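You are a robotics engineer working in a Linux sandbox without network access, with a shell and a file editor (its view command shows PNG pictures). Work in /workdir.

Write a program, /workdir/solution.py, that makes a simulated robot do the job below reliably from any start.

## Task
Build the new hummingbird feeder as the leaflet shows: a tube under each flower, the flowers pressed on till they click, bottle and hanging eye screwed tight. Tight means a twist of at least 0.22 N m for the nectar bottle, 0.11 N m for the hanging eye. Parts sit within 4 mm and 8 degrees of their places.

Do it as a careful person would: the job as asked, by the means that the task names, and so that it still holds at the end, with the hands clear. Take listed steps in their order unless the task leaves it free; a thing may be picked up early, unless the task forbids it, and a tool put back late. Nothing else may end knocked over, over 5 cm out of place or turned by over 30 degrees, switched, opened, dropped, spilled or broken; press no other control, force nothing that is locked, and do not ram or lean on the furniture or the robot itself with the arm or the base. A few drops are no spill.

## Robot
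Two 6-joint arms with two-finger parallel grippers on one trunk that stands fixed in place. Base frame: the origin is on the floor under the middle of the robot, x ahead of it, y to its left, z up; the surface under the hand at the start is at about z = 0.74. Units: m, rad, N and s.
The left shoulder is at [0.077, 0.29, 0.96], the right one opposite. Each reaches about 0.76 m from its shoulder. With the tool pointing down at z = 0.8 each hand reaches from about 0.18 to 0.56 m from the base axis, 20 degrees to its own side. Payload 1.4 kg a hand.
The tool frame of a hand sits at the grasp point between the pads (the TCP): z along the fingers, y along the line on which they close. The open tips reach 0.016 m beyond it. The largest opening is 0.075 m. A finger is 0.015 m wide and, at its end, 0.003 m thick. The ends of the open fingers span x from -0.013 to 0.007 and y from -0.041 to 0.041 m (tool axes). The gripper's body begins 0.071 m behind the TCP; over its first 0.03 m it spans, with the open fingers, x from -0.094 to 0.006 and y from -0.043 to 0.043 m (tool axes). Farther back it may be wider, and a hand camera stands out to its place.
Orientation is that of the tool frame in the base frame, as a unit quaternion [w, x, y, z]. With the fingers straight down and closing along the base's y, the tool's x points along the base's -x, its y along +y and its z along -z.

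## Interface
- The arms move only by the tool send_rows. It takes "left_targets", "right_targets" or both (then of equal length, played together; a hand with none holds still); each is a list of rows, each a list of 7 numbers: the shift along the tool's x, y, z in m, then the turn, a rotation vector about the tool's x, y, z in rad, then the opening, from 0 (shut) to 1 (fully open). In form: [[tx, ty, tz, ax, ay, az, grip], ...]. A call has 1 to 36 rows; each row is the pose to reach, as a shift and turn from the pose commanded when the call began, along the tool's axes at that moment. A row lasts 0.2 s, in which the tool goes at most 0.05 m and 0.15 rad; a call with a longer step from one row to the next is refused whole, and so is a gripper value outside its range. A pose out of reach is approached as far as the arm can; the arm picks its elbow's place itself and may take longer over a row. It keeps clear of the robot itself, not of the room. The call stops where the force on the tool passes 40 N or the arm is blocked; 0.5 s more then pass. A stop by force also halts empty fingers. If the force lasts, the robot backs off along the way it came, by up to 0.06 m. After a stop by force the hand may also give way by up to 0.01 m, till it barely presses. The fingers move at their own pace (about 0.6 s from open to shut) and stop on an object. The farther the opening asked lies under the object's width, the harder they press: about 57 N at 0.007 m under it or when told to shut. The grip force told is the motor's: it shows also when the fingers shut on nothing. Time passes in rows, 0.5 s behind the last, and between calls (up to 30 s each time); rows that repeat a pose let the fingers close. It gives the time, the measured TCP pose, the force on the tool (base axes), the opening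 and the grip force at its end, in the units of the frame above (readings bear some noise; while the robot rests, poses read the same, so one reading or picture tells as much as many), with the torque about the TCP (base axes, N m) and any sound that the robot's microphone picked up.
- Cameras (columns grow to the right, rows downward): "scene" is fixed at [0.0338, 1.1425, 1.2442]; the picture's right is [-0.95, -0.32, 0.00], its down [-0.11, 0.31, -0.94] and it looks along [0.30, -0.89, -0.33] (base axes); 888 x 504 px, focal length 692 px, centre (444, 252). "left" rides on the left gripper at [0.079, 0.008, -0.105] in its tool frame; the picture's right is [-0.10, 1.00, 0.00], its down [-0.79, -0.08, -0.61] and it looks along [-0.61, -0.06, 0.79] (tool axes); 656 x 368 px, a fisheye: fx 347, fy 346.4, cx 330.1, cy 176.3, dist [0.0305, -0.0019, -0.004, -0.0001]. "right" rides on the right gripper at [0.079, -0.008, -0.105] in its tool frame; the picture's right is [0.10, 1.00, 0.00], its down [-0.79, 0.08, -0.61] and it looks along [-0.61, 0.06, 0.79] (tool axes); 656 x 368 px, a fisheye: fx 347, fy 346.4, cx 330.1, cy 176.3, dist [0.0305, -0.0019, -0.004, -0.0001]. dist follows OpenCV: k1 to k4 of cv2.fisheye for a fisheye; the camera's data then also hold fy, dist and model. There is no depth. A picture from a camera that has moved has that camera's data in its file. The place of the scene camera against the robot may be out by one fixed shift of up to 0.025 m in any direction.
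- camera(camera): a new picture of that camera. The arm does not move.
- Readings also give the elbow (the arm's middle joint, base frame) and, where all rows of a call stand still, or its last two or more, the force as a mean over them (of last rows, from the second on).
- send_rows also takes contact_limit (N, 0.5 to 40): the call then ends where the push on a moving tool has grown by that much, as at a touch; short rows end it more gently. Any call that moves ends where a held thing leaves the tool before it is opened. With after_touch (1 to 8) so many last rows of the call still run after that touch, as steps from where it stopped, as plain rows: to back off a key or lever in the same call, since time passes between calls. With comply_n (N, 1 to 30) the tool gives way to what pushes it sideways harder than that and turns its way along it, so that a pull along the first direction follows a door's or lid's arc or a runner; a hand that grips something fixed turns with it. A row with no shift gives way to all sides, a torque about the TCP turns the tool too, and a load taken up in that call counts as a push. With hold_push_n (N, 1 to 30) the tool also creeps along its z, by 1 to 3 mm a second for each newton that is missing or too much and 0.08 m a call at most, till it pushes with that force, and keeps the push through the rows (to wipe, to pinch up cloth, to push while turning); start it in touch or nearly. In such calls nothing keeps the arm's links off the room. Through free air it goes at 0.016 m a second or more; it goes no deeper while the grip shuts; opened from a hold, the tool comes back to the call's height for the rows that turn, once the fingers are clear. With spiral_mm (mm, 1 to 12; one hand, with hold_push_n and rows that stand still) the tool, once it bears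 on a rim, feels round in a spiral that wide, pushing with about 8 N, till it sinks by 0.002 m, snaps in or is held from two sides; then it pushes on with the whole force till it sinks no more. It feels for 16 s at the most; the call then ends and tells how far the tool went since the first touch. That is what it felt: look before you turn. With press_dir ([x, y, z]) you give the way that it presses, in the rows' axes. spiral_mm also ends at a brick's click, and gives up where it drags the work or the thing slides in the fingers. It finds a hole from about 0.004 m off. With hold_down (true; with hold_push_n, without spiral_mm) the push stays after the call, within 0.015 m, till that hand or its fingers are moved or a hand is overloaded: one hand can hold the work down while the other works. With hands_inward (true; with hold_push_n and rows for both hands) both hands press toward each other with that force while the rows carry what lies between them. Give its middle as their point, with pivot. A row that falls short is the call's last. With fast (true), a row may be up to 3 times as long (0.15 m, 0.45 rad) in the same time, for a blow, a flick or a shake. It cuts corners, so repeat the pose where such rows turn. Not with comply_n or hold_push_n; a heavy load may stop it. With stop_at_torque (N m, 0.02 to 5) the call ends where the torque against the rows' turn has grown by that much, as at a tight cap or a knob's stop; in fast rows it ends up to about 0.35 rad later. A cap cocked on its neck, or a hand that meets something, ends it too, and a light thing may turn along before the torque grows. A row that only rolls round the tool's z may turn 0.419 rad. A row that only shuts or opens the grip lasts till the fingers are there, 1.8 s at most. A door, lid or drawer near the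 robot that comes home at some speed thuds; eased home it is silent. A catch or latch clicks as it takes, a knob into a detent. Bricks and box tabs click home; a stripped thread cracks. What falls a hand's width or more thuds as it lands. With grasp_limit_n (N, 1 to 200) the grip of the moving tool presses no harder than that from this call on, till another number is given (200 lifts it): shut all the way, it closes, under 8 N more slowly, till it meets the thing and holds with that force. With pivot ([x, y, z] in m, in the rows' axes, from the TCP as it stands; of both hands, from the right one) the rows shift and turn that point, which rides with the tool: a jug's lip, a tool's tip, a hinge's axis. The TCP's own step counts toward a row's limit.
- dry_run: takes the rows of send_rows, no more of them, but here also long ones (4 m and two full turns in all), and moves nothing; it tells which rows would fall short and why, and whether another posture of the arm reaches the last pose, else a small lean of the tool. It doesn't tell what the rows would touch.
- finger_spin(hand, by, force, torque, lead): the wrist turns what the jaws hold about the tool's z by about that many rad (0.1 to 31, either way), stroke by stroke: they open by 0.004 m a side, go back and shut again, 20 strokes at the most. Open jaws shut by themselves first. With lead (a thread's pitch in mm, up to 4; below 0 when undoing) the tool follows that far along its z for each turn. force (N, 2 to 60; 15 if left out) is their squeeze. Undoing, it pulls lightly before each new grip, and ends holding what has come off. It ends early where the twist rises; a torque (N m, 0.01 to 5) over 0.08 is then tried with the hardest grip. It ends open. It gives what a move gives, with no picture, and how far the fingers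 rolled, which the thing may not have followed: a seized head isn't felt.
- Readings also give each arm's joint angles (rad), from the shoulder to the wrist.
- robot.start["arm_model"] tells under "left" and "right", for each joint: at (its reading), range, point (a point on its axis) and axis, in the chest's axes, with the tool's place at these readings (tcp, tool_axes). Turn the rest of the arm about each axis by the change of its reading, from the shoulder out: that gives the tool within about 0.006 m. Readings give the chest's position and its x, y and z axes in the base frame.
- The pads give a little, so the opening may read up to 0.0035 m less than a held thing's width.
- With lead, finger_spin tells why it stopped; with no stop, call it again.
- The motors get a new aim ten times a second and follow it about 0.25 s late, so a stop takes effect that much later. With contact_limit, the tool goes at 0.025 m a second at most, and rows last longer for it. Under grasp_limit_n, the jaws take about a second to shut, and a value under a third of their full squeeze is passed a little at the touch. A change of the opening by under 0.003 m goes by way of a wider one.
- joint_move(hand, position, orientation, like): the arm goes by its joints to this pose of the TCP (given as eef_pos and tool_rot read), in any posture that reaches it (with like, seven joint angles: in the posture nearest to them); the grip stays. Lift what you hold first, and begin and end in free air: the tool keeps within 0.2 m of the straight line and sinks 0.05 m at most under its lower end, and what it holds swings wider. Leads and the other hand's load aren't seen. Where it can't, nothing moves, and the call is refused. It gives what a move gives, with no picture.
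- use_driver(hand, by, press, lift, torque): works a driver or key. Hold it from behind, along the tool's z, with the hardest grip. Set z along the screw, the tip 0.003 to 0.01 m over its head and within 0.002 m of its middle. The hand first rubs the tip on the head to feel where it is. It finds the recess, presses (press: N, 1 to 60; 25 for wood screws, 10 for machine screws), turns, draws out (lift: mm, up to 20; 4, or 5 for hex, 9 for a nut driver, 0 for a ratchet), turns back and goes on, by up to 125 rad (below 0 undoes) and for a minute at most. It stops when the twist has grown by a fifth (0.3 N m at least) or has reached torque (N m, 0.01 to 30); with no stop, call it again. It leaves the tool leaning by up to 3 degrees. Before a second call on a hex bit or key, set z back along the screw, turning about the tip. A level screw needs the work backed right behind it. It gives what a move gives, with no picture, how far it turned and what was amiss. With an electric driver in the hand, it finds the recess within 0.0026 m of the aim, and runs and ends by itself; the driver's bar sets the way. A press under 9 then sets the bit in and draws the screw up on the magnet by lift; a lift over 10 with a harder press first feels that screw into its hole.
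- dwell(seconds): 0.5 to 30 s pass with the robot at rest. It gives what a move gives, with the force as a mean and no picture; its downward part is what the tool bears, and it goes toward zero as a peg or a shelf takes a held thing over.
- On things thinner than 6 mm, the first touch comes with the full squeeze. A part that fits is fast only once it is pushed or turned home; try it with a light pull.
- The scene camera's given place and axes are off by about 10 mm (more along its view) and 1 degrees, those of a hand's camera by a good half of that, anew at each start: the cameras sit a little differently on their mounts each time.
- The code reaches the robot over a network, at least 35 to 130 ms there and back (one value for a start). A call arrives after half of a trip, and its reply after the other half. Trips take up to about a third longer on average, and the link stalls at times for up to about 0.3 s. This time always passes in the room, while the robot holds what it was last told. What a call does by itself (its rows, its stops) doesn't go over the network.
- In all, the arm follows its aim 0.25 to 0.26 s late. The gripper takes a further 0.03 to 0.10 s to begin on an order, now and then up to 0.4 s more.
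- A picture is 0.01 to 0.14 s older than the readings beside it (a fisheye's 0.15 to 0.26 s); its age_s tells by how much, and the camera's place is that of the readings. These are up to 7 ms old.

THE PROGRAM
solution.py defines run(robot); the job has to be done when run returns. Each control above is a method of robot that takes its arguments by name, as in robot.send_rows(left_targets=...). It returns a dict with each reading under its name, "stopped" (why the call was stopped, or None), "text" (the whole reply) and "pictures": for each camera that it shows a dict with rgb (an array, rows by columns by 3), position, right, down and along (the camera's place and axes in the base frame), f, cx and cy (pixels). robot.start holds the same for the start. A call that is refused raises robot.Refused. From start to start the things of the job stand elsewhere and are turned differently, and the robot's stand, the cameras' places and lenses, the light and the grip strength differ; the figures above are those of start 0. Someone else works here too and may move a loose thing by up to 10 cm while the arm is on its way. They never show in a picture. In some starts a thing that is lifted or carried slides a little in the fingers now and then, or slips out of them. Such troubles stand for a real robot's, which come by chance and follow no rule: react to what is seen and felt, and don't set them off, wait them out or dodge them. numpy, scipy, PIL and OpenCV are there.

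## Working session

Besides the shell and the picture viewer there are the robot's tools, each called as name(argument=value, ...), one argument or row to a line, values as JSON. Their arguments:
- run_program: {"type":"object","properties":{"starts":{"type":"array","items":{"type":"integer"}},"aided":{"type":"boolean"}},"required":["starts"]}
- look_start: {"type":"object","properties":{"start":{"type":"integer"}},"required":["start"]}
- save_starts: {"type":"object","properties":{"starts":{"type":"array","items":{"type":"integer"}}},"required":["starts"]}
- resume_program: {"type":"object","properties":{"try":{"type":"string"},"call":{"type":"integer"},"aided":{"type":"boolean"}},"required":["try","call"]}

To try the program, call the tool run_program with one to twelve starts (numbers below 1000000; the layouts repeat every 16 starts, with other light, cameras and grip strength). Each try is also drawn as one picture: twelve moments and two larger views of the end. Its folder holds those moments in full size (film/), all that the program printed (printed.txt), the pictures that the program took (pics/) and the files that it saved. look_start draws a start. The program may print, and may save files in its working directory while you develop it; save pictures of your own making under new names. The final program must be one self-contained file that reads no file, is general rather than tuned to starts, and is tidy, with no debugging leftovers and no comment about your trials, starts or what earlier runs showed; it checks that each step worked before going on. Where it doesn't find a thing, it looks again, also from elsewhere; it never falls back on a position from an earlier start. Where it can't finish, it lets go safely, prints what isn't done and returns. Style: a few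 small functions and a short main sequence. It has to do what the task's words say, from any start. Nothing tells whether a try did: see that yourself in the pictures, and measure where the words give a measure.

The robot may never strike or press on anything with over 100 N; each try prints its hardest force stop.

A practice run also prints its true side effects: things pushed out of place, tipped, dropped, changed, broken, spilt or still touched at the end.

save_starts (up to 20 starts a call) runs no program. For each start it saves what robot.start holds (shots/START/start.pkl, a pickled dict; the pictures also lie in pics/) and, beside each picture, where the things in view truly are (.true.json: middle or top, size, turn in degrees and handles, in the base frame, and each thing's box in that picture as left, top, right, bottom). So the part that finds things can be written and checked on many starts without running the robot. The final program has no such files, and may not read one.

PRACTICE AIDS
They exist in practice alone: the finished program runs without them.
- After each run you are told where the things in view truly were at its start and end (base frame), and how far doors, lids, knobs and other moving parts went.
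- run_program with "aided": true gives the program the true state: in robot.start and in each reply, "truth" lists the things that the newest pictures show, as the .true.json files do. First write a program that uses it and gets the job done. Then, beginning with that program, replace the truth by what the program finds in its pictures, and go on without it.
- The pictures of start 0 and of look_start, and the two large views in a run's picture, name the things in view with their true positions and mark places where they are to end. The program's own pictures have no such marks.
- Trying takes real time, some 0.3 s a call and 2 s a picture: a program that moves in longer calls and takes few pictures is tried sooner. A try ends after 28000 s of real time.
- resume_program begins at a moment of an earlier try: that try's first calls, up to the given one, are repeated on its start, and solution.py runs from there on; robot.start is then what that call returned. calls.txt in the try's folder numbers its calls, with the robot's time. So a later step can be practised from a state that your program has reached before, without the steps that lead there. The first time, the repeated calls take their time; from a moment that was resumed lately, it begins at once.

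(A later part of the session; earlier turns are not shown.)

View /workdir/v/a.png

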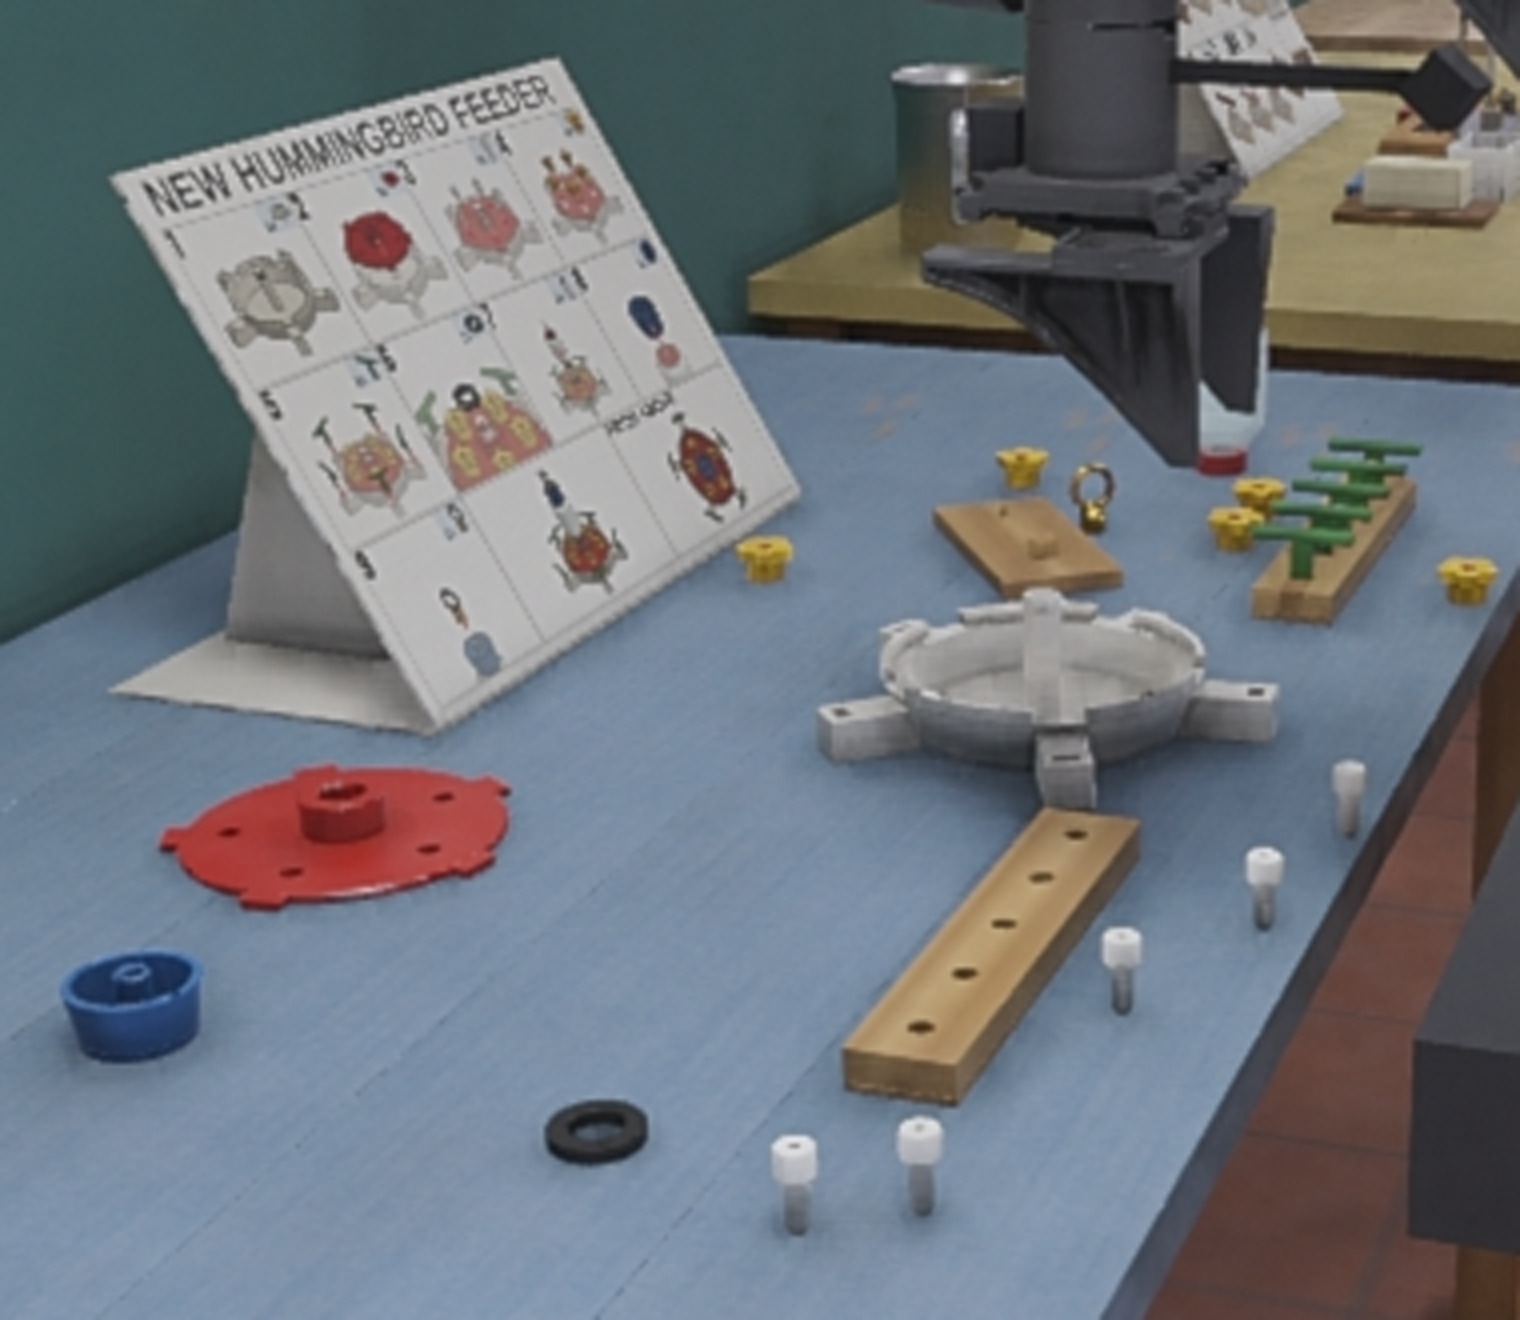

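View /workdir/v/all_scene0.jpg

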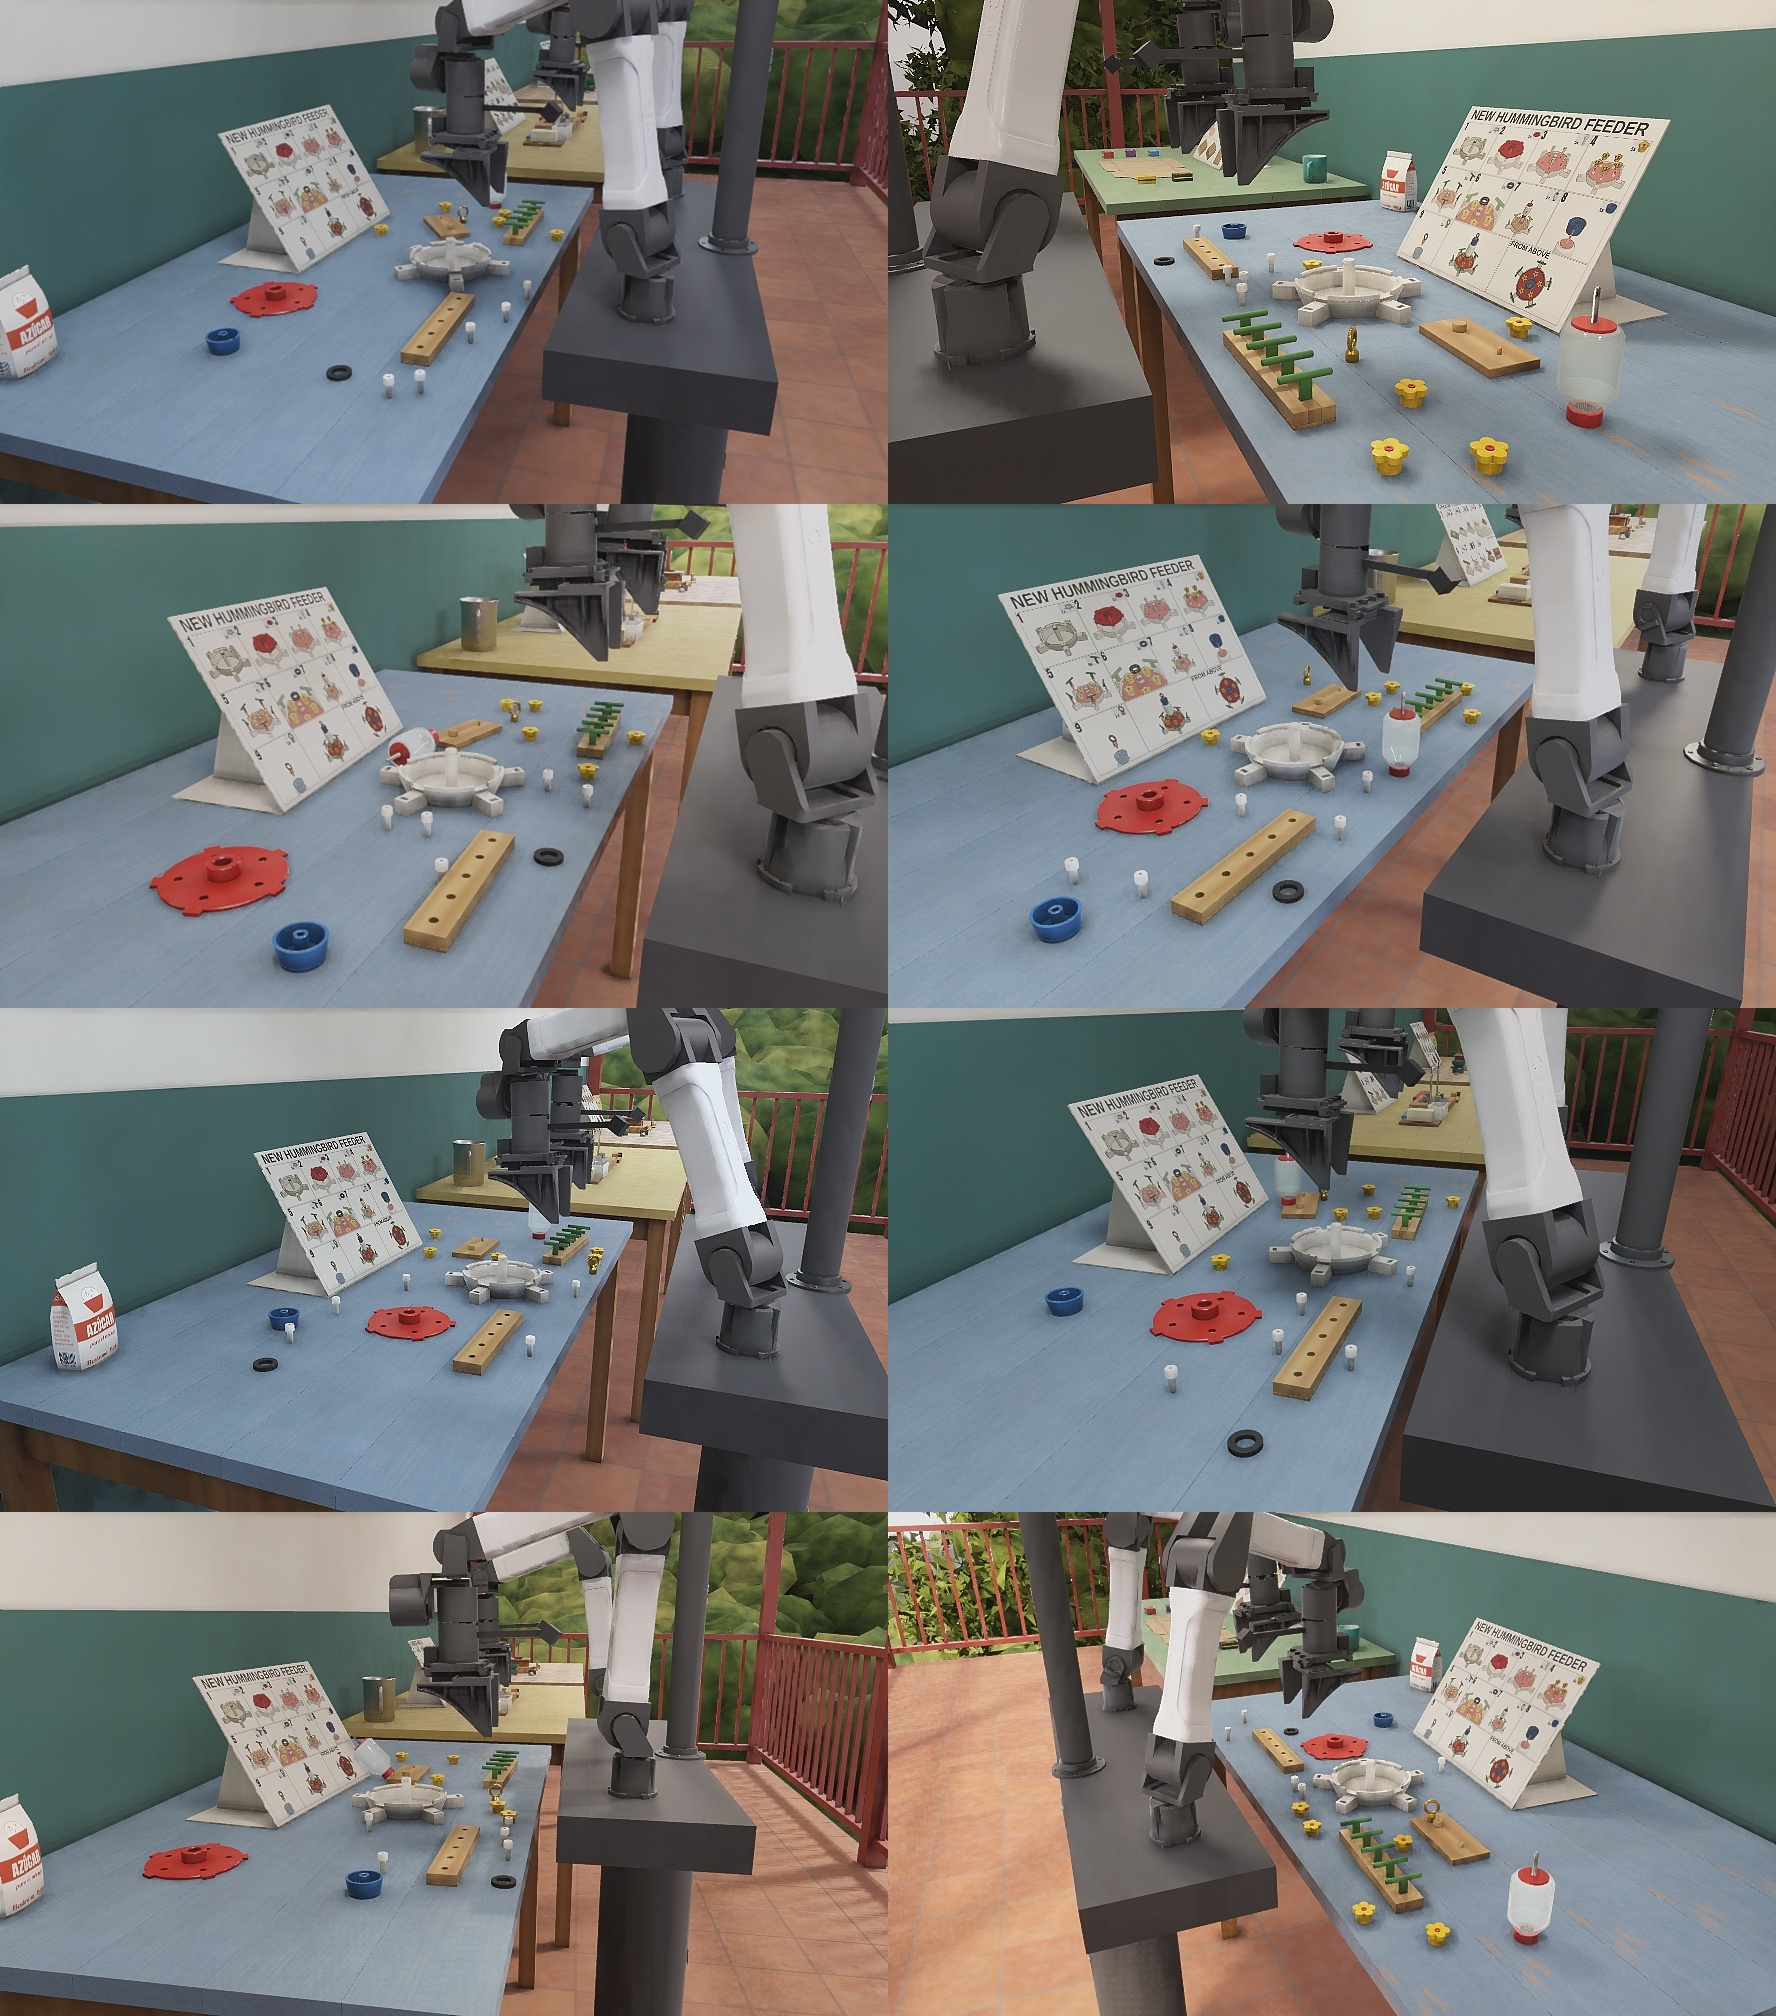

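View /workdir/v/all_scene1.jpg

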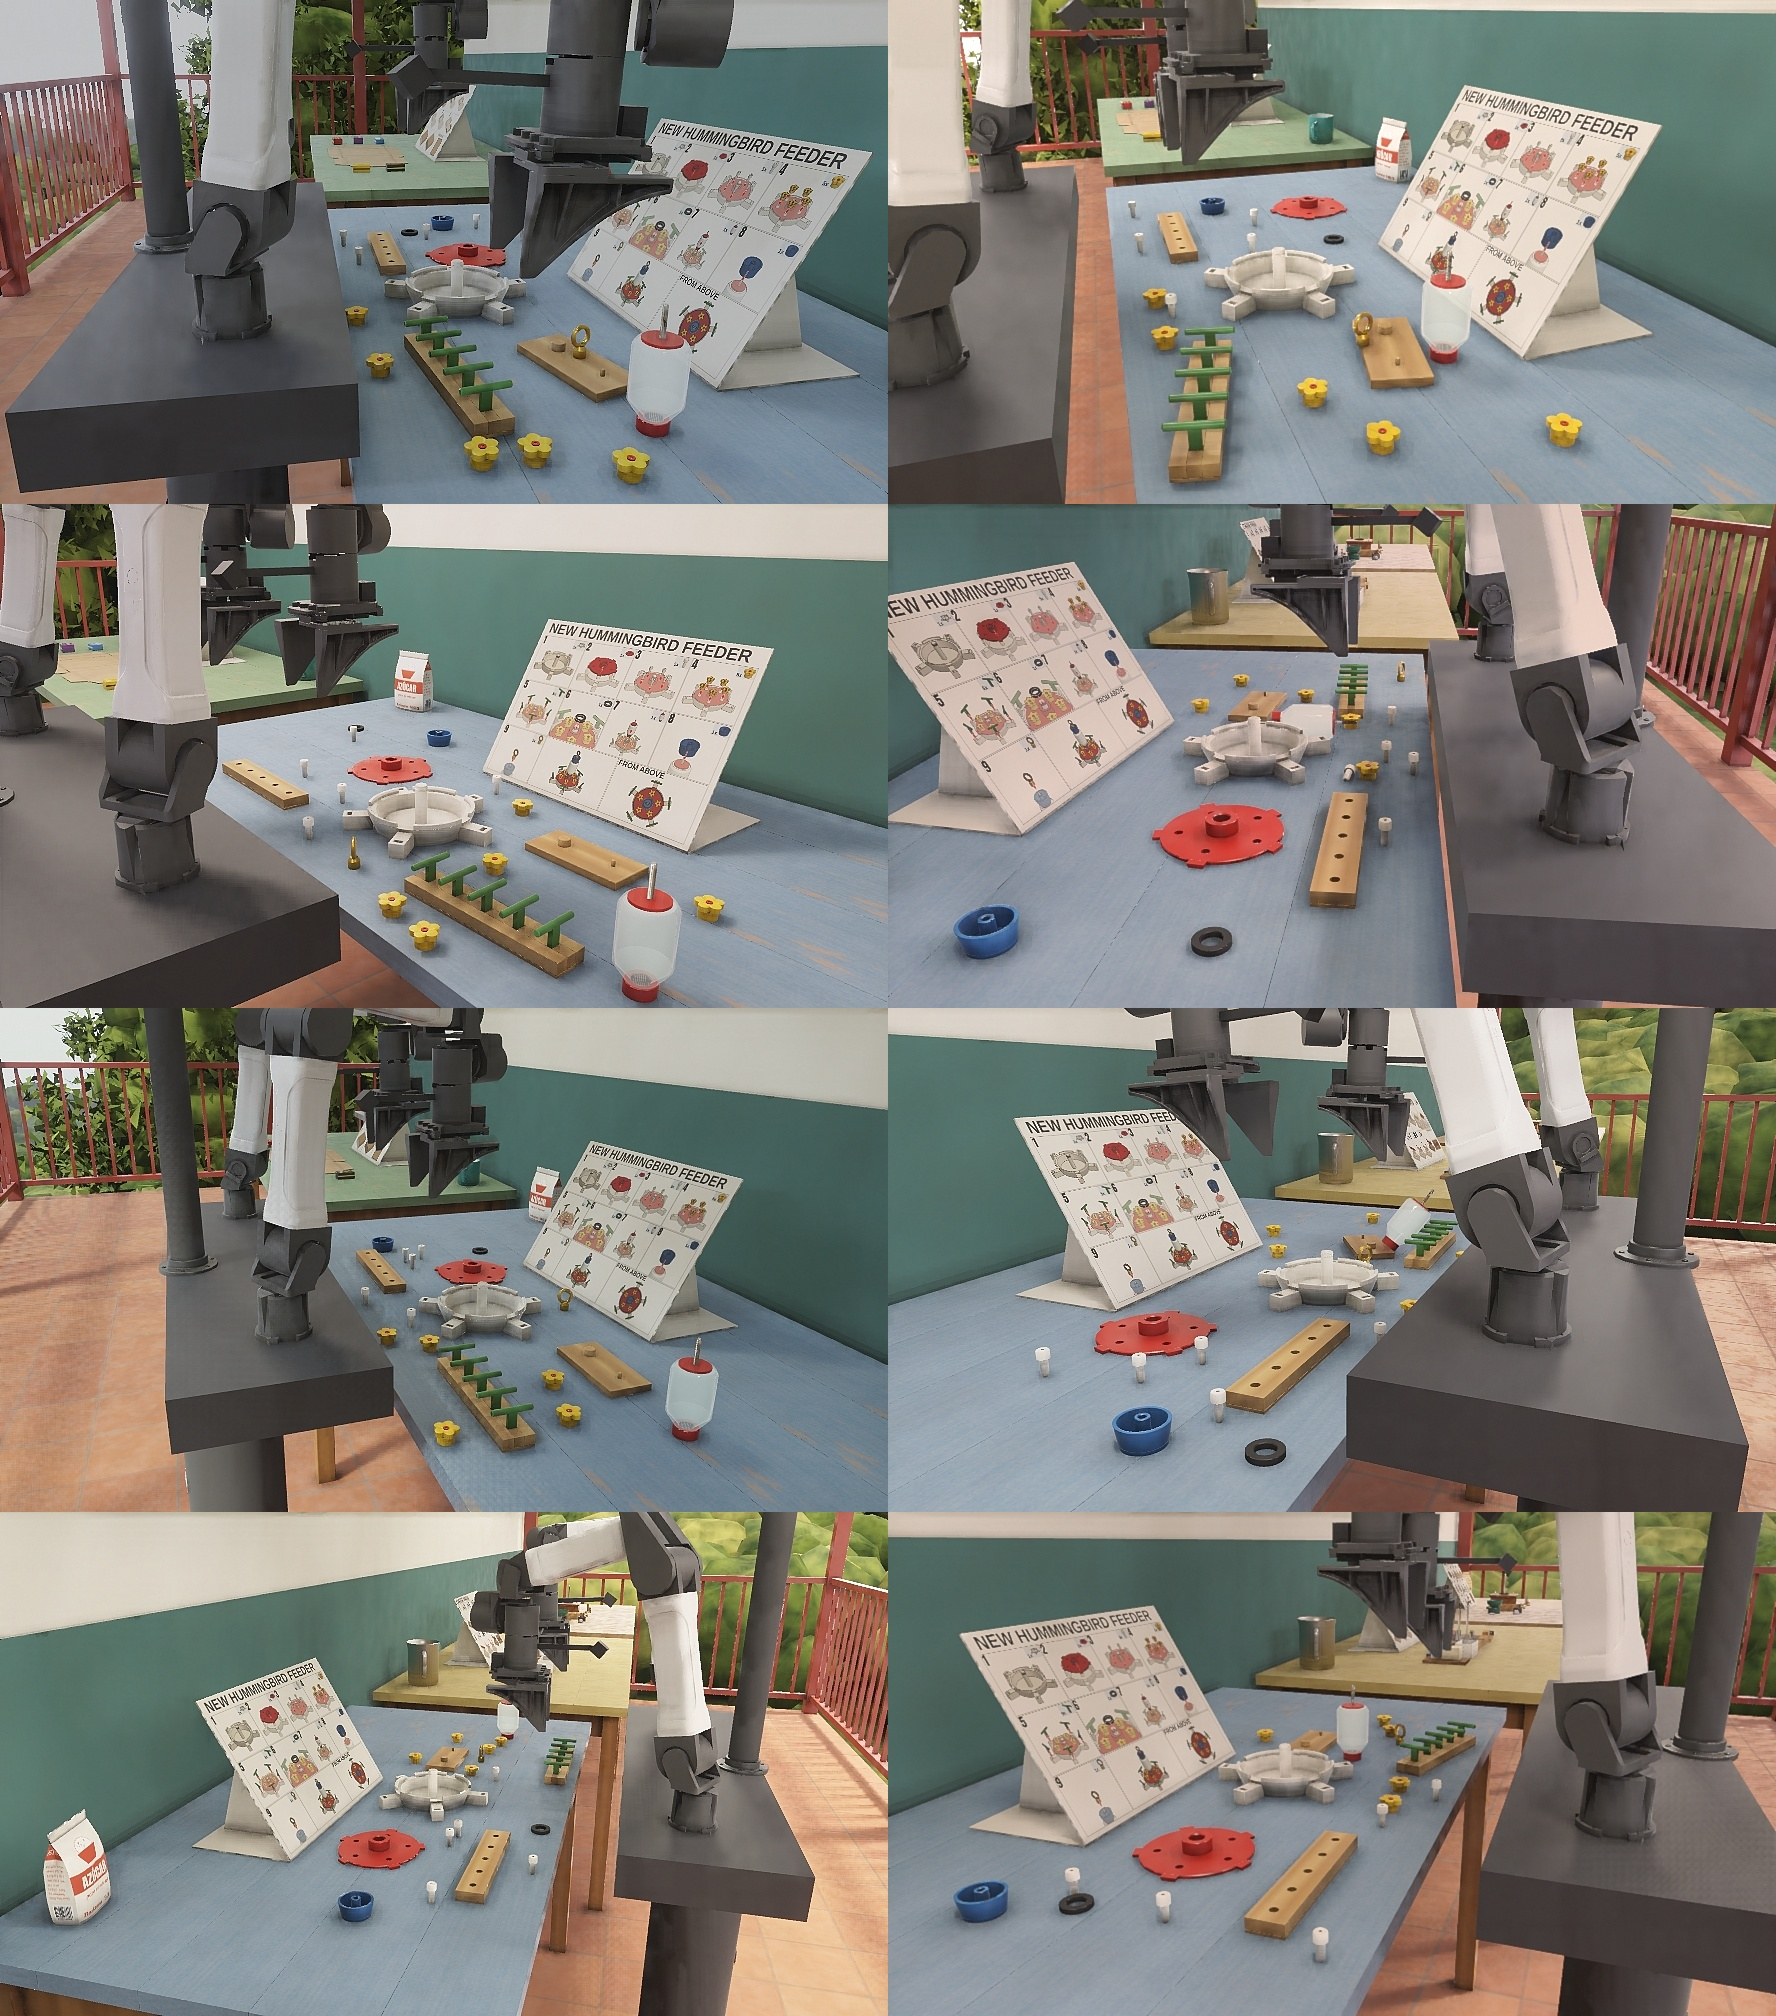

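View /workdir/v/all_right0.jpg

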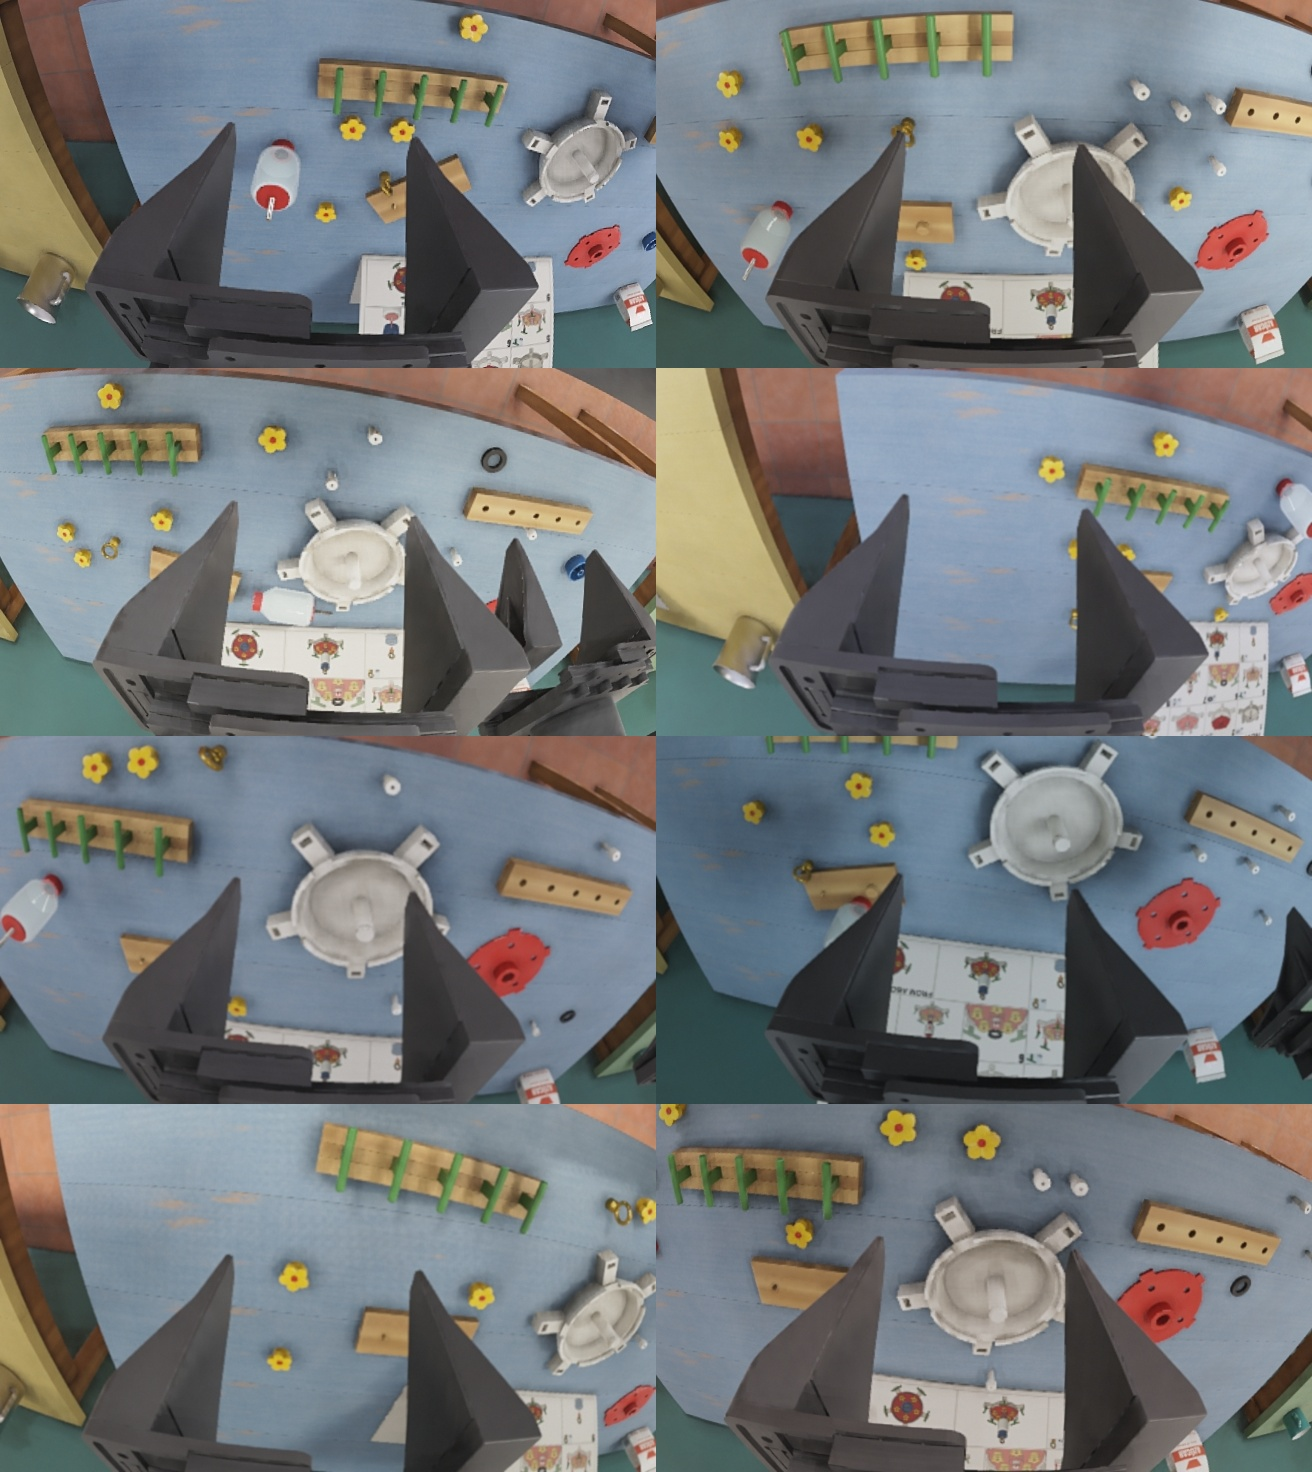

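```bash
cd /workdir && python3 - <<'E'
import json,pickle
for s in range(16):
    T=json.load(open(f'/workdir/shots/{s}/pics/000_scene.true.json'))['things']
    d=pickle.load(open(f'shots/{s}/start.pkl','rb'))
    print(s,'L',d['left_eef_pos'],'R',d['right_eef_pos'],'chest',d['chest position'])
    for n in ['feeder basin','feeder cover','seal ring','ant moat','feed tube']:
        print('   ',n,[(t['centre'],t['yaw'] if n in('feeder basin','feeder cover') else '',t['tilt']) if n!='feed tube' else t['centre'][:2]+([t['tilt']] if t['tilt'] else []) for t in T if t['name']==n],end='')
    print()
E
```

```text
0 L [0.3026, 0.1424, 0.9617] R [0.2721, -0.4529, 1.018] chest [-0.0, -0.0, 0.96]
    feeder basin [([0.439, -0.072, 0.773], 168.0, 0)]    feeder cover [([0.691, 0.164, 0.751], 6.0, 0)]    seal ring [([0.461, 0.369, 0.743], '', 0)]    ant moat [([0.664, 0.349, 0.753], '', 0)]    feed tube [[0.37, 0.402], [0.281, 0.132], [0.269, 0.03], [0.335, 0.379], [0.314, 0.22]]
1 L [0.3191, 0.2346, 0.9596] R [0.3144, -0.1053, 0.9616] chest [0.0, 0.0001, 0.9599]
    feeder basin [([0.511, -0.006, 0.773], -92.0, 0)]    feeder cover [([0.623, 0.323, 0.751], 153.0, 0)]    seal ring [([0.296, 0.318, 0.743], '', 0)]    ant moat [([0.463, 0.459, 0.753], '', 0)]    feed tube [[0.378, 0.1], [0.45, 0.185], [0.364, 0.143], [0.387, 0.458], [0.358, 0.044]]
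2 L [0.2681, 0.0548, 0.9914] R [0.2478, -0.1097, 1.0216] chest [-0.0001, -0.0001, 0.9599]
    feeder basin [([0.508, -0.016, 0.773], -87.0, 0)]    feeder cover [([0.63, 0.326, 0.751], 88.0, 0)]    seal ring [([0.307, 0.136, 0.743], '', 0)]    ant moat [([0.465, 0.413, 0.753], '', 0)]    feed tube [[0.467, 0.138], [0.524, 0.14], [0.368, -0.07], [0.3, -0.033], [0.399, 0.243]]
3 L [0.3443, 0.1952, 0.9605] R [0.2863, -0.4327, 1.0191] chest [0.0001, 0.0, 0.9601]
    feeder basin [([0.54, 0.075, 0.773], -85.0, 0)]    feeder cover [([0.629, 0.302, 0.751], -87.0, 0)]    seal ring [([0.351, 0.366, 0.743], '', 0)]    ant moat [([0.525, 0.541, 0.753], '', 0)]    feed tube [[0.357, 0.236], [0.386, 0.106], [0.489, 0.455], [0.575, 0.477], [0.502, 0.255]]
4 L [0.3213, 0.0962, 0.962] R [0.3452, -0.1931, 0.9607] chest [0.0001, -0.0001, 0.9601]
    feeder basin [([0.493, -0.132, 0.773], -82.0, 0)]    feeder cover [([0.573, 0.111, 0.751], 106.0, 0)]    seal ring [([0.702, 0.351, 0.743], '', 0)]    ant moat [([0.768, 0.203, 0.753], '', 0)]    feed tube [[0.718, 0.262], [0.714, 0.122], [0.351, 0.166], [0.653, -0.045], [0.339, -0.134]]
5 L [0.3236, 0.0879, 0.9614] R [0.3153, -0.2366, 1.0231] chest [-0.0001, 0.0002, 0.96]
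    feeder basin [([0.39, -0.134, 0.773], 2.0, 0)]    feeder cover [([0.507, 0.114, 0.751], -106.0, 0)]    seal ring [([0.335, 0.35, 0.743], '', 0)]    ant moat [([0.705, 0.155, 0.753], '', 0)]    feed tube [[0.377, 0.067], [0.453, 0.289], [0.248, -0.075], [0.369, 0.175], [0.272, 0.184]]
6 L [0.2647, 0.3217, 0.9609] R [0.3099, -0.3652, 0.9596] chest [0.0001, -0.0001, 0.96]
    feeder basin [([0.461, 0.042, 0.773], -171.0, 0)]    feeder cover [([0.71, 0.386, 0.751], -172.0, 0)]    seal ring [([0.235, 0.387, 0.743], '', 0)]    ant moat [([0.419, 0.454, 0.753], '', 0)]    feed tube [[0.413, 0.38], [0.251, 0.229], [0.25, 0.167], [0.239, 0.291], [0.492, 0.19]]
7 L [0.3029, 0.14, 0.9947] R [0.3124, -0.111, 0.9611] chest [-0.0001, -0.0001, 0.96]
    feeder basin [([0.484, -0.063, 0.773], -90.0, 0)]    feeder cover [([0.505, 0.173, 0.751], -87.0, 0)]    seal ring [([0.442, 0.301, 0.743], '', 0)]    ant moat [([0.668, 0.262, 0.753], '', 0)]    feed tube [[0.291, 0.312], [0.34, -0.007], [0.651, -0.04], [0.361, 0.413], [0.341, -0.044]]
8 L [0.3042, 0.2506, 0.9883] R [0.2864, -0.4182, 0.9584] chest [0.0, -0.0, 0.9599]
    feeder basin [([0.355, 0.036, 0.773], -81.0, 0)]    feeder cover [([0.421, 0.268, 0.751], 2.0, 0)]    seal ring [([0.34, 0.448, 0.743], '', 0)]    ant moat [([0.418, 0.484, 0.753], '', 0)]    feed tube [[0.198, 0.375], [0.217, 0.248], [0.489, 0.468], [0.556, 0.353], [0.367, 0.399]]
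9 L [0.3052, 0.1304, 0.9622] R [0.2912, -0.1598, 1.001] chest [0.0001, 0.0001, 0.9601]
    feeder basin [([0.438, 0.027, 0.773], -15.0, 0)]    feeder cover [([0.597, 0.404, 0.751], 164.0, 0)]    seal ring [([0.581, 0.201, 0.743], '', 0)]    ant moat [([0.409, 0.446, 0.753], '', 0)]    feed tube [[0.469, 0.332], [0.433, 0.191], [0.256, 0.461], [0.279, -0.019], [0.256, 0.254]]
10 L [0.2612, 0.0711, 0.9918] R [0.2916, -0.1615, 0.9841] chest [-0.0, -0.0001, 0.9601]
    feeder basin [([0.483, -0.15, 0.773], -91.0, 0)]    feeder cover [([0.595, 0.084, 0.751], -84.0, 0)]    seal ring [([0.693, 0.355, 0.743], '', 0)]    ant moat [([0.766, 0.159, 0.753], '', 0)]    feed tube [[0.435, 0.0], [0.45, 0.146], [0.325, -0.088], [0.655, -0.123], [0.638, 0.28]]
11 L [0.2706, 0.0403, 0.9631] R [0.3265, -0.2713, 0.9607] chest [0.0002, -0.0001, 0.96]
    feeder basin [([0.429, -0.116, 0.773], -101.0, 0)]    feeder cover [([0.413, 0.125, 0.751], -7.0, 0)]    seal ring [([0.37, 0.327, 0.743], '', 0)]    ant moat [([0.566, 0.344, 0.753], '', 0)]    feed tube [[0.19, -0.079], [0.224, 0.131], [0.229, -0.121], [0.28, -0.058, 82], [0.224, -0.293]]
12 L [0.3007, 0.1507, 1.0271] R [0.291, -0.1626, 1.0082] chest [-0.0002, -0.0, 0.96]
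    feeder basin [([0.438, -0.08, 0.773], -90.0, 0)]    feeder cover [([0.511, 0.145, 0.751], -86.0, 0)]    seal ring [([0.58, 0.272, 0.743], '', 0)]    ant moat [([0.372, 0.354, 0.753], '', 0)]    feed tube [[0.251, 0.041], [0.395, 0.206], [0.394, 0.25], [0.3, -0.08], [0.435, 0.263]]
13 L [0.3546, 0.2234, 0.9949] R [0.3108, -0.1164, 0.9614] chest [0.0002, -0.0001, 0.9601]
    feeder basin [([0.405, -0.075, 0.773], -89.0, 0)]    feeder cover [([0.535, 0.175, 0.751], -89.0, 0)]    seal ring [([0.261, 0.375, 0.743], '', 0)]    ant moat [([0.372, 0.399, 0.753], '', 0)]    feed tube [[0.456, 0.297], [0.331, 0.339], [0.563, 0.325], [0.422, 0.23], [0.249, 0.106]]
14 L [0.3029, 0.1346, 0.9613] R [0.2991, -0.1452, 1.0105] chest [-0.0, -0.0, 0.9599]
    feeder basin [([0.529, 0.024, 0.773], 93.0, 0)]    feeder cover [([0.565, 0.275, 0.751], -105.0, 0)]    seal ring [([0.302, 0.122, 0.743], '', 0)]    ant moat [([0.521, 0.485, 0.753], '', 0)]    feed tube [[0.424, 0.424], [0.448, 0.229], [0.443, 0.188], [0.292, 0.294], [0.433, -0.119]]
15 L [0.2992, 0.1457, 1.0245] R [0.3089, -0.1204, 0.9617] chest [0.0, 0.0, 0.9601]
    feeder basin [([0.541, -0.016, 0.773], -86.0, 0)]    feeder cover [([0.53, 0.259, 0.751], 149.0, 0)]    seal ring [([0.585, 0.424, 0.743], '', 0)]    ant moat [([0.669, 0.466, 0.753], '', 0)]    feed tube [[0.478, 0.419], [0.303, 0.431], [0.602, 0.406], [0.29, -0.02], [0.338, 0.105]]
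```

```bash
cd /workdir && cat > solution.py <<'E'
import numpy as np, pickle, os, time
from scipy.spatial.transform import Rotation as Rot
def q2R(q): return Rot.from_quat([q[1],q[2],q[3],q[0]]).as_matrix()
DOWN=np.diag([-1.,1,-1])
def ori(yaw=0,pitch=0): return Rot.from_euler('z',yaw).as_matrix()@Rot.from_euler('y',pitch).as_matrix()@DOWN
class Arm:
    def __init__(s,robot,side):
        s.r=robot;s.side=side;s.last=robot.start
        s.p=np.array(robot.start[side+'_eef_pos']);s.R=q2R(robot.start[side+'_tool_rot']);s.g=1.
    def go(s,p,R=None,g=None,**kw):
        R=s.R if R is None else R; g=s.g if g is None else g
        d=s.R.T@(np.array(p)-s.p); rv=Rot.from_matrix(s.R.T@R).as_rotvec()
        n=int(max(np.linalg.norm(d)/0.04,np.linalg.norm(rv)/0.13))+1
        rows=[list(d*(i+1)/n)+list(rv*(i+1)/n)+[g] for i in range(n)]
        t=time.time()
        o=s.r.send_rows(**{s.side+'_targets':rows},**kw)
        s.p=np.array(p,float);s.R=R;s.g=g;s.last=o
        print(s.side,'err',np.round((np.array(o[s.side+'_eef_pos'])-s.p)*1000,1),np.round(np.degrees(Rot.from_matrix(q2R(o[s.side+'_tool_rot'])@R.T).as_rotvec()),1),o['stopped'],o[s.side+'_wrist_force'],o['t'],round(time.time()-t,2),list(o['pictures']) if 'pictures' in o else None)
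        return o
LOG=[]
def run(robot):
    print(os.getcwd(), [a for a in dir(robot) if not a.startswith('_')])
    print(robot.start.get('truth'))
    L=Arm(robot,'left');R=Arm(robot,'right')
    def pic(a):
        t=time.time();o=robot.camera(camera=a.side);LOG.append(o);print('pic',len(LOG),round(time.time()-t,2));return o
    o=R.go([0.45,-0.2,1.02],ori(0.0,-0.3));print(o['text']);print(o.keys())
    o=pic(R);print(o['text']);print(o.keys())
    for y in (-0.08,-0.2):
      for z in (1.0,0.92):
        R.go([0.55,y,z],ori(0.0,-0.9));pic(R)
    R.go([0.46,-0.08,0.92],ori(0,0));pic(R)
    R.go([0.48,-0.08,0.86],ori(0,0));pic(R)
    R.go([0.54,-0.08,0.84],ori(0,0));pic(R)
    R.go([0.47,-0.08,0.85],ori(0,-0.6));pic(R)
    R.go([0.40,-0.08,0.85],ori(0,-0.6));pic(R)
    R.go([0.40,-0.33,0.85],ori(0,0));pic(R)
    R.go([0.43,-0.39,0.82],ori(0,0));pic(R)
    R.go([0.52,-0.37,0.85],ori(0,0));o=pic(R)
    print(o.get('truth'))
    L.go([0.66,0.16,0.85],ori(0,-0.2));pic(L)
    L.go([0.69,0.16,0.80],ori(0,-0.0));pic(L)
    L.go([0.66,0.35,0.81],ori(0,0));pic(L)
    L.go([0.46,0.37,0.79],ori(0,0));pic(L)
    L.go([0.37,0.39,0.81],ori(0,0));pic(L)
    pickle.dump(LOG,open('log.pkl','wb'))
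E
```

```text
(no output)
```

run_program(
  starts=[0],
  aided=true,
)

```text
start 0: the program ran to its end; ended at 26 s after 36 calls; force stops 0; side effects: none; picture: runs/002_start0/film.png
truly, at the start (base frame, m): feeder basin middle [0.439, -0.072, 0.773], turned 168.0 degrees; feeder cover middle [0.691, 0.164, 0.751], turned 6.0 degrees; feed tube middle [0.37, 0.402, 0.756], turned 128.0 degrees; feeder perch middle [0.36, -0.263, 0.765], turned -90.0 degrees; feed tube middle [0.281, 0.132, 0.756], turned 107.0 degrees; feeder perch middle [0.36, -0.309, 0.765], turned -90.0 degrees; feed tube middle [0.269, 0.03, 0.756], turned 160.0 degrees; feeder perch middle [0.36, -0.355, 0.765], turned -90.0 degrees; feed tube middle [0.335, 0.379, 0.756], turned -86.0 degrees; feeder perch middle [0.36, -0.401, 0.765], turned -90.0 degrees; feed tube middle [0.314, 0.22, 0.756], turned 134.0 degrees; feeder perch middle [0.36, -0.447, 0.765], turned -90.0 degrees; seal ring middle [0.461, 0.369, 0.743], turned 110.0 degrees; ant moat middle [0.664, 0.349, 0.753], turned -36.0 degrees; feeder flower middle [0.423, -0.361, 0.75], turned -154.0 degrees; feeder flower middle [0.425, -0.425, 0.75], turned -89.0 degrees
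truly, at the end (base frame, m): feeder basin middle [0.439, -0.072, 0.773], turned 168.0 degrees; feeder cover middle [0.691, 0.164, 0.751], turned 6.0 degrees; feed tube middle [0.37, 0.402, 0.756], turned 128.0 degrees; feeder perch middle [0.36, -0.263, 0.765], turned -90.0 degrees; feed tube middle [0.281, 0.132, 0.756], turned 107.0 degrees; feeder perch middle [0.36, -0.309, 0.765], turned -90.0 degrees; feed tube middle [0.269, 0.03, 0.756], turned 160.0 degrees; feeder perch middle [0.36, -0.355, 0.765], turned -90.0 degrees; feed tube middle [0.335, 0.379, 0.756], turned -86.0 degrees; feeder perch middle [0.36, -0.401, 0.765], turned -90.0 degrees; feed tube middle [0.314, 0.22, 0.756], turned 134.0 degrees; feeder perch middle [0.36, -0.447, 0.765], turned -90.0 degrees; seal ring middle [0.461, 0.369, 0.743], turned 110.0 degrees; ant moat middle [0.664, 0.349, 0.753], turned -36.0 degrees; feeder flower middle [0.423, -0.361, 0.75], turned -154.0 degrees; feeder flower middle [0.425, -0.425, 0.75], turned -89.0 degrees
oot_top_z': [0.74, 0.762]}, {'name': 'feed tube', 'centre': [0.37, 0.402, 0.756], 'size': [0.014, 0.014, 0.032], 'yaw': 128.0, 'tilt': 0, 'foot_top_z': [0.74, 0.772]}, {'name': 'feeder perch', 'centre': [0.36, -0.263, 0.765], 'size': [0.008, 0.056, 0.042], 'yaw': -90.0, 'tilt': 0, 'foot_top_z': [0.744, 0.786]}, {'name': 'feed tube', 'centre': [0.281, 0.132, 0.756], 'size': [0.014, 0.014, 0.032], 'yaw': 107.0, 'tilt': 0, 'foot_top_z': [0.74, 0.772]}, {'name': 'feeder perch', 'centre': [0.36, -0.309, 0.765], 'size': [0.008, 0.056, 0.042], 'yaw': -90.0, 'tilt': 0, 'foot_top_z': [0.744, 0.786]}, {'name': 'feed tube', 'centre': [0.269, 0.03, 0.756], 'size': [0.014, 0.014, 0.032], 'yaw': 160.0, 'tilt': 0, 'foot_top_z': [0.74, 0.772]}, {'name': 'feeder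 perch', 'centre': [0.36, -0.355, 0.765], 'size': [0.008, 0.056, 0.042], 'yaw': -90.0, 'tilt': 0, 'foot_top_z': [0.744, 0.786]}, {'name': 'feed tube', 'centre': [0.335, 0.379, 0.756], 'size': [0.014, 0.014, 0.032], 'yaw': -86.0, 'tilt': 0, 'foot_top_z': [0.74, 0.772]}, {'name': 'feeder perch', 'centre': [0.36, -0.401, 0.765], 'size': [0.008, 0.056, 0.042], 'yaw': -90.0, 'tilt': 0, 'foot_top_z': [0.744, 0.786]}, {'name': 'feed tube', 'centre': [0.314, 0.22, 0.756], 'size': [0.014, 0.014, 0.032], 'yaw': 134.0, 'tilt': 0, 'foot_top_z': [0.74, 0.772]}, {'name': 'feeder perch', 'centre': [0.36, -0.447, 0.765], 'size': [0.008, 0.056, 0.042], 'yaw': -90.0, 'tilt': 0, 'foot_top_z': [0.744, 0.786]}, {'name': 'seal ring', 'centre': [0.461, 0.369, 0.743], 'size': [0.036, 0.034, 0.007], 'yaw': 110.0, 'tilt': 0, 'foot_top_z': [0.74, 0.747]}, {'name': 'ant moat', 'centre': [0.664, 0.349, 0.753], 'size': [0.052, 0.052, 0.027], 'yaw': -36.0, 'tilt': 0, 'foot_top_z': [0.74, 0.767]}, {'name': 'feeder flower', 'centre': [0.423, -0.361, 0.75], 'size': [0.031, 0.029, 0.02], 'yaw': -154.0, 'tilt': 0, 'foot_top_z': [0.74, 0.759]}, {'name': 'feeder flower', 'centre': [0.425, -0.425, 0.75], 'size': [0.031, 0.029, 0.02], 'yaw': -89.0, 'tilt': 0, 'foot_top_z': [0.74, 0.759]}]
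left err [-119.5  -11.6   47.6] [-1.7  1.4  0.1] None [-1.7, -0.4, 0.5] 20.5 0.79 []
pic 14 1.01
left err [-155.   -10.    93.7] [-1.1 -8.5  0.1] None [-4.3, 0.8, 0.0] 21.4 0.38 []
pic 15 0.9
left err [-159.1   -3.5   69.5] [ 0.9 -4.9  1.6] None [7.9, 1.1, 1.5] 23.1 0.65 []
pic 16 1.11
left err [-156.8   -7.2   56. ] [ 0.3 -4.8  0.6] None [3.2, 0.3, 0.6] 24.9 0.7 []
pic 17 0.97
left err [-147.3    0.    45.8] [ 1.3 -7.8  1.1] None [2.1, 1.0, 0.8] 26.1 0.47 []
pic 18 1.0
```

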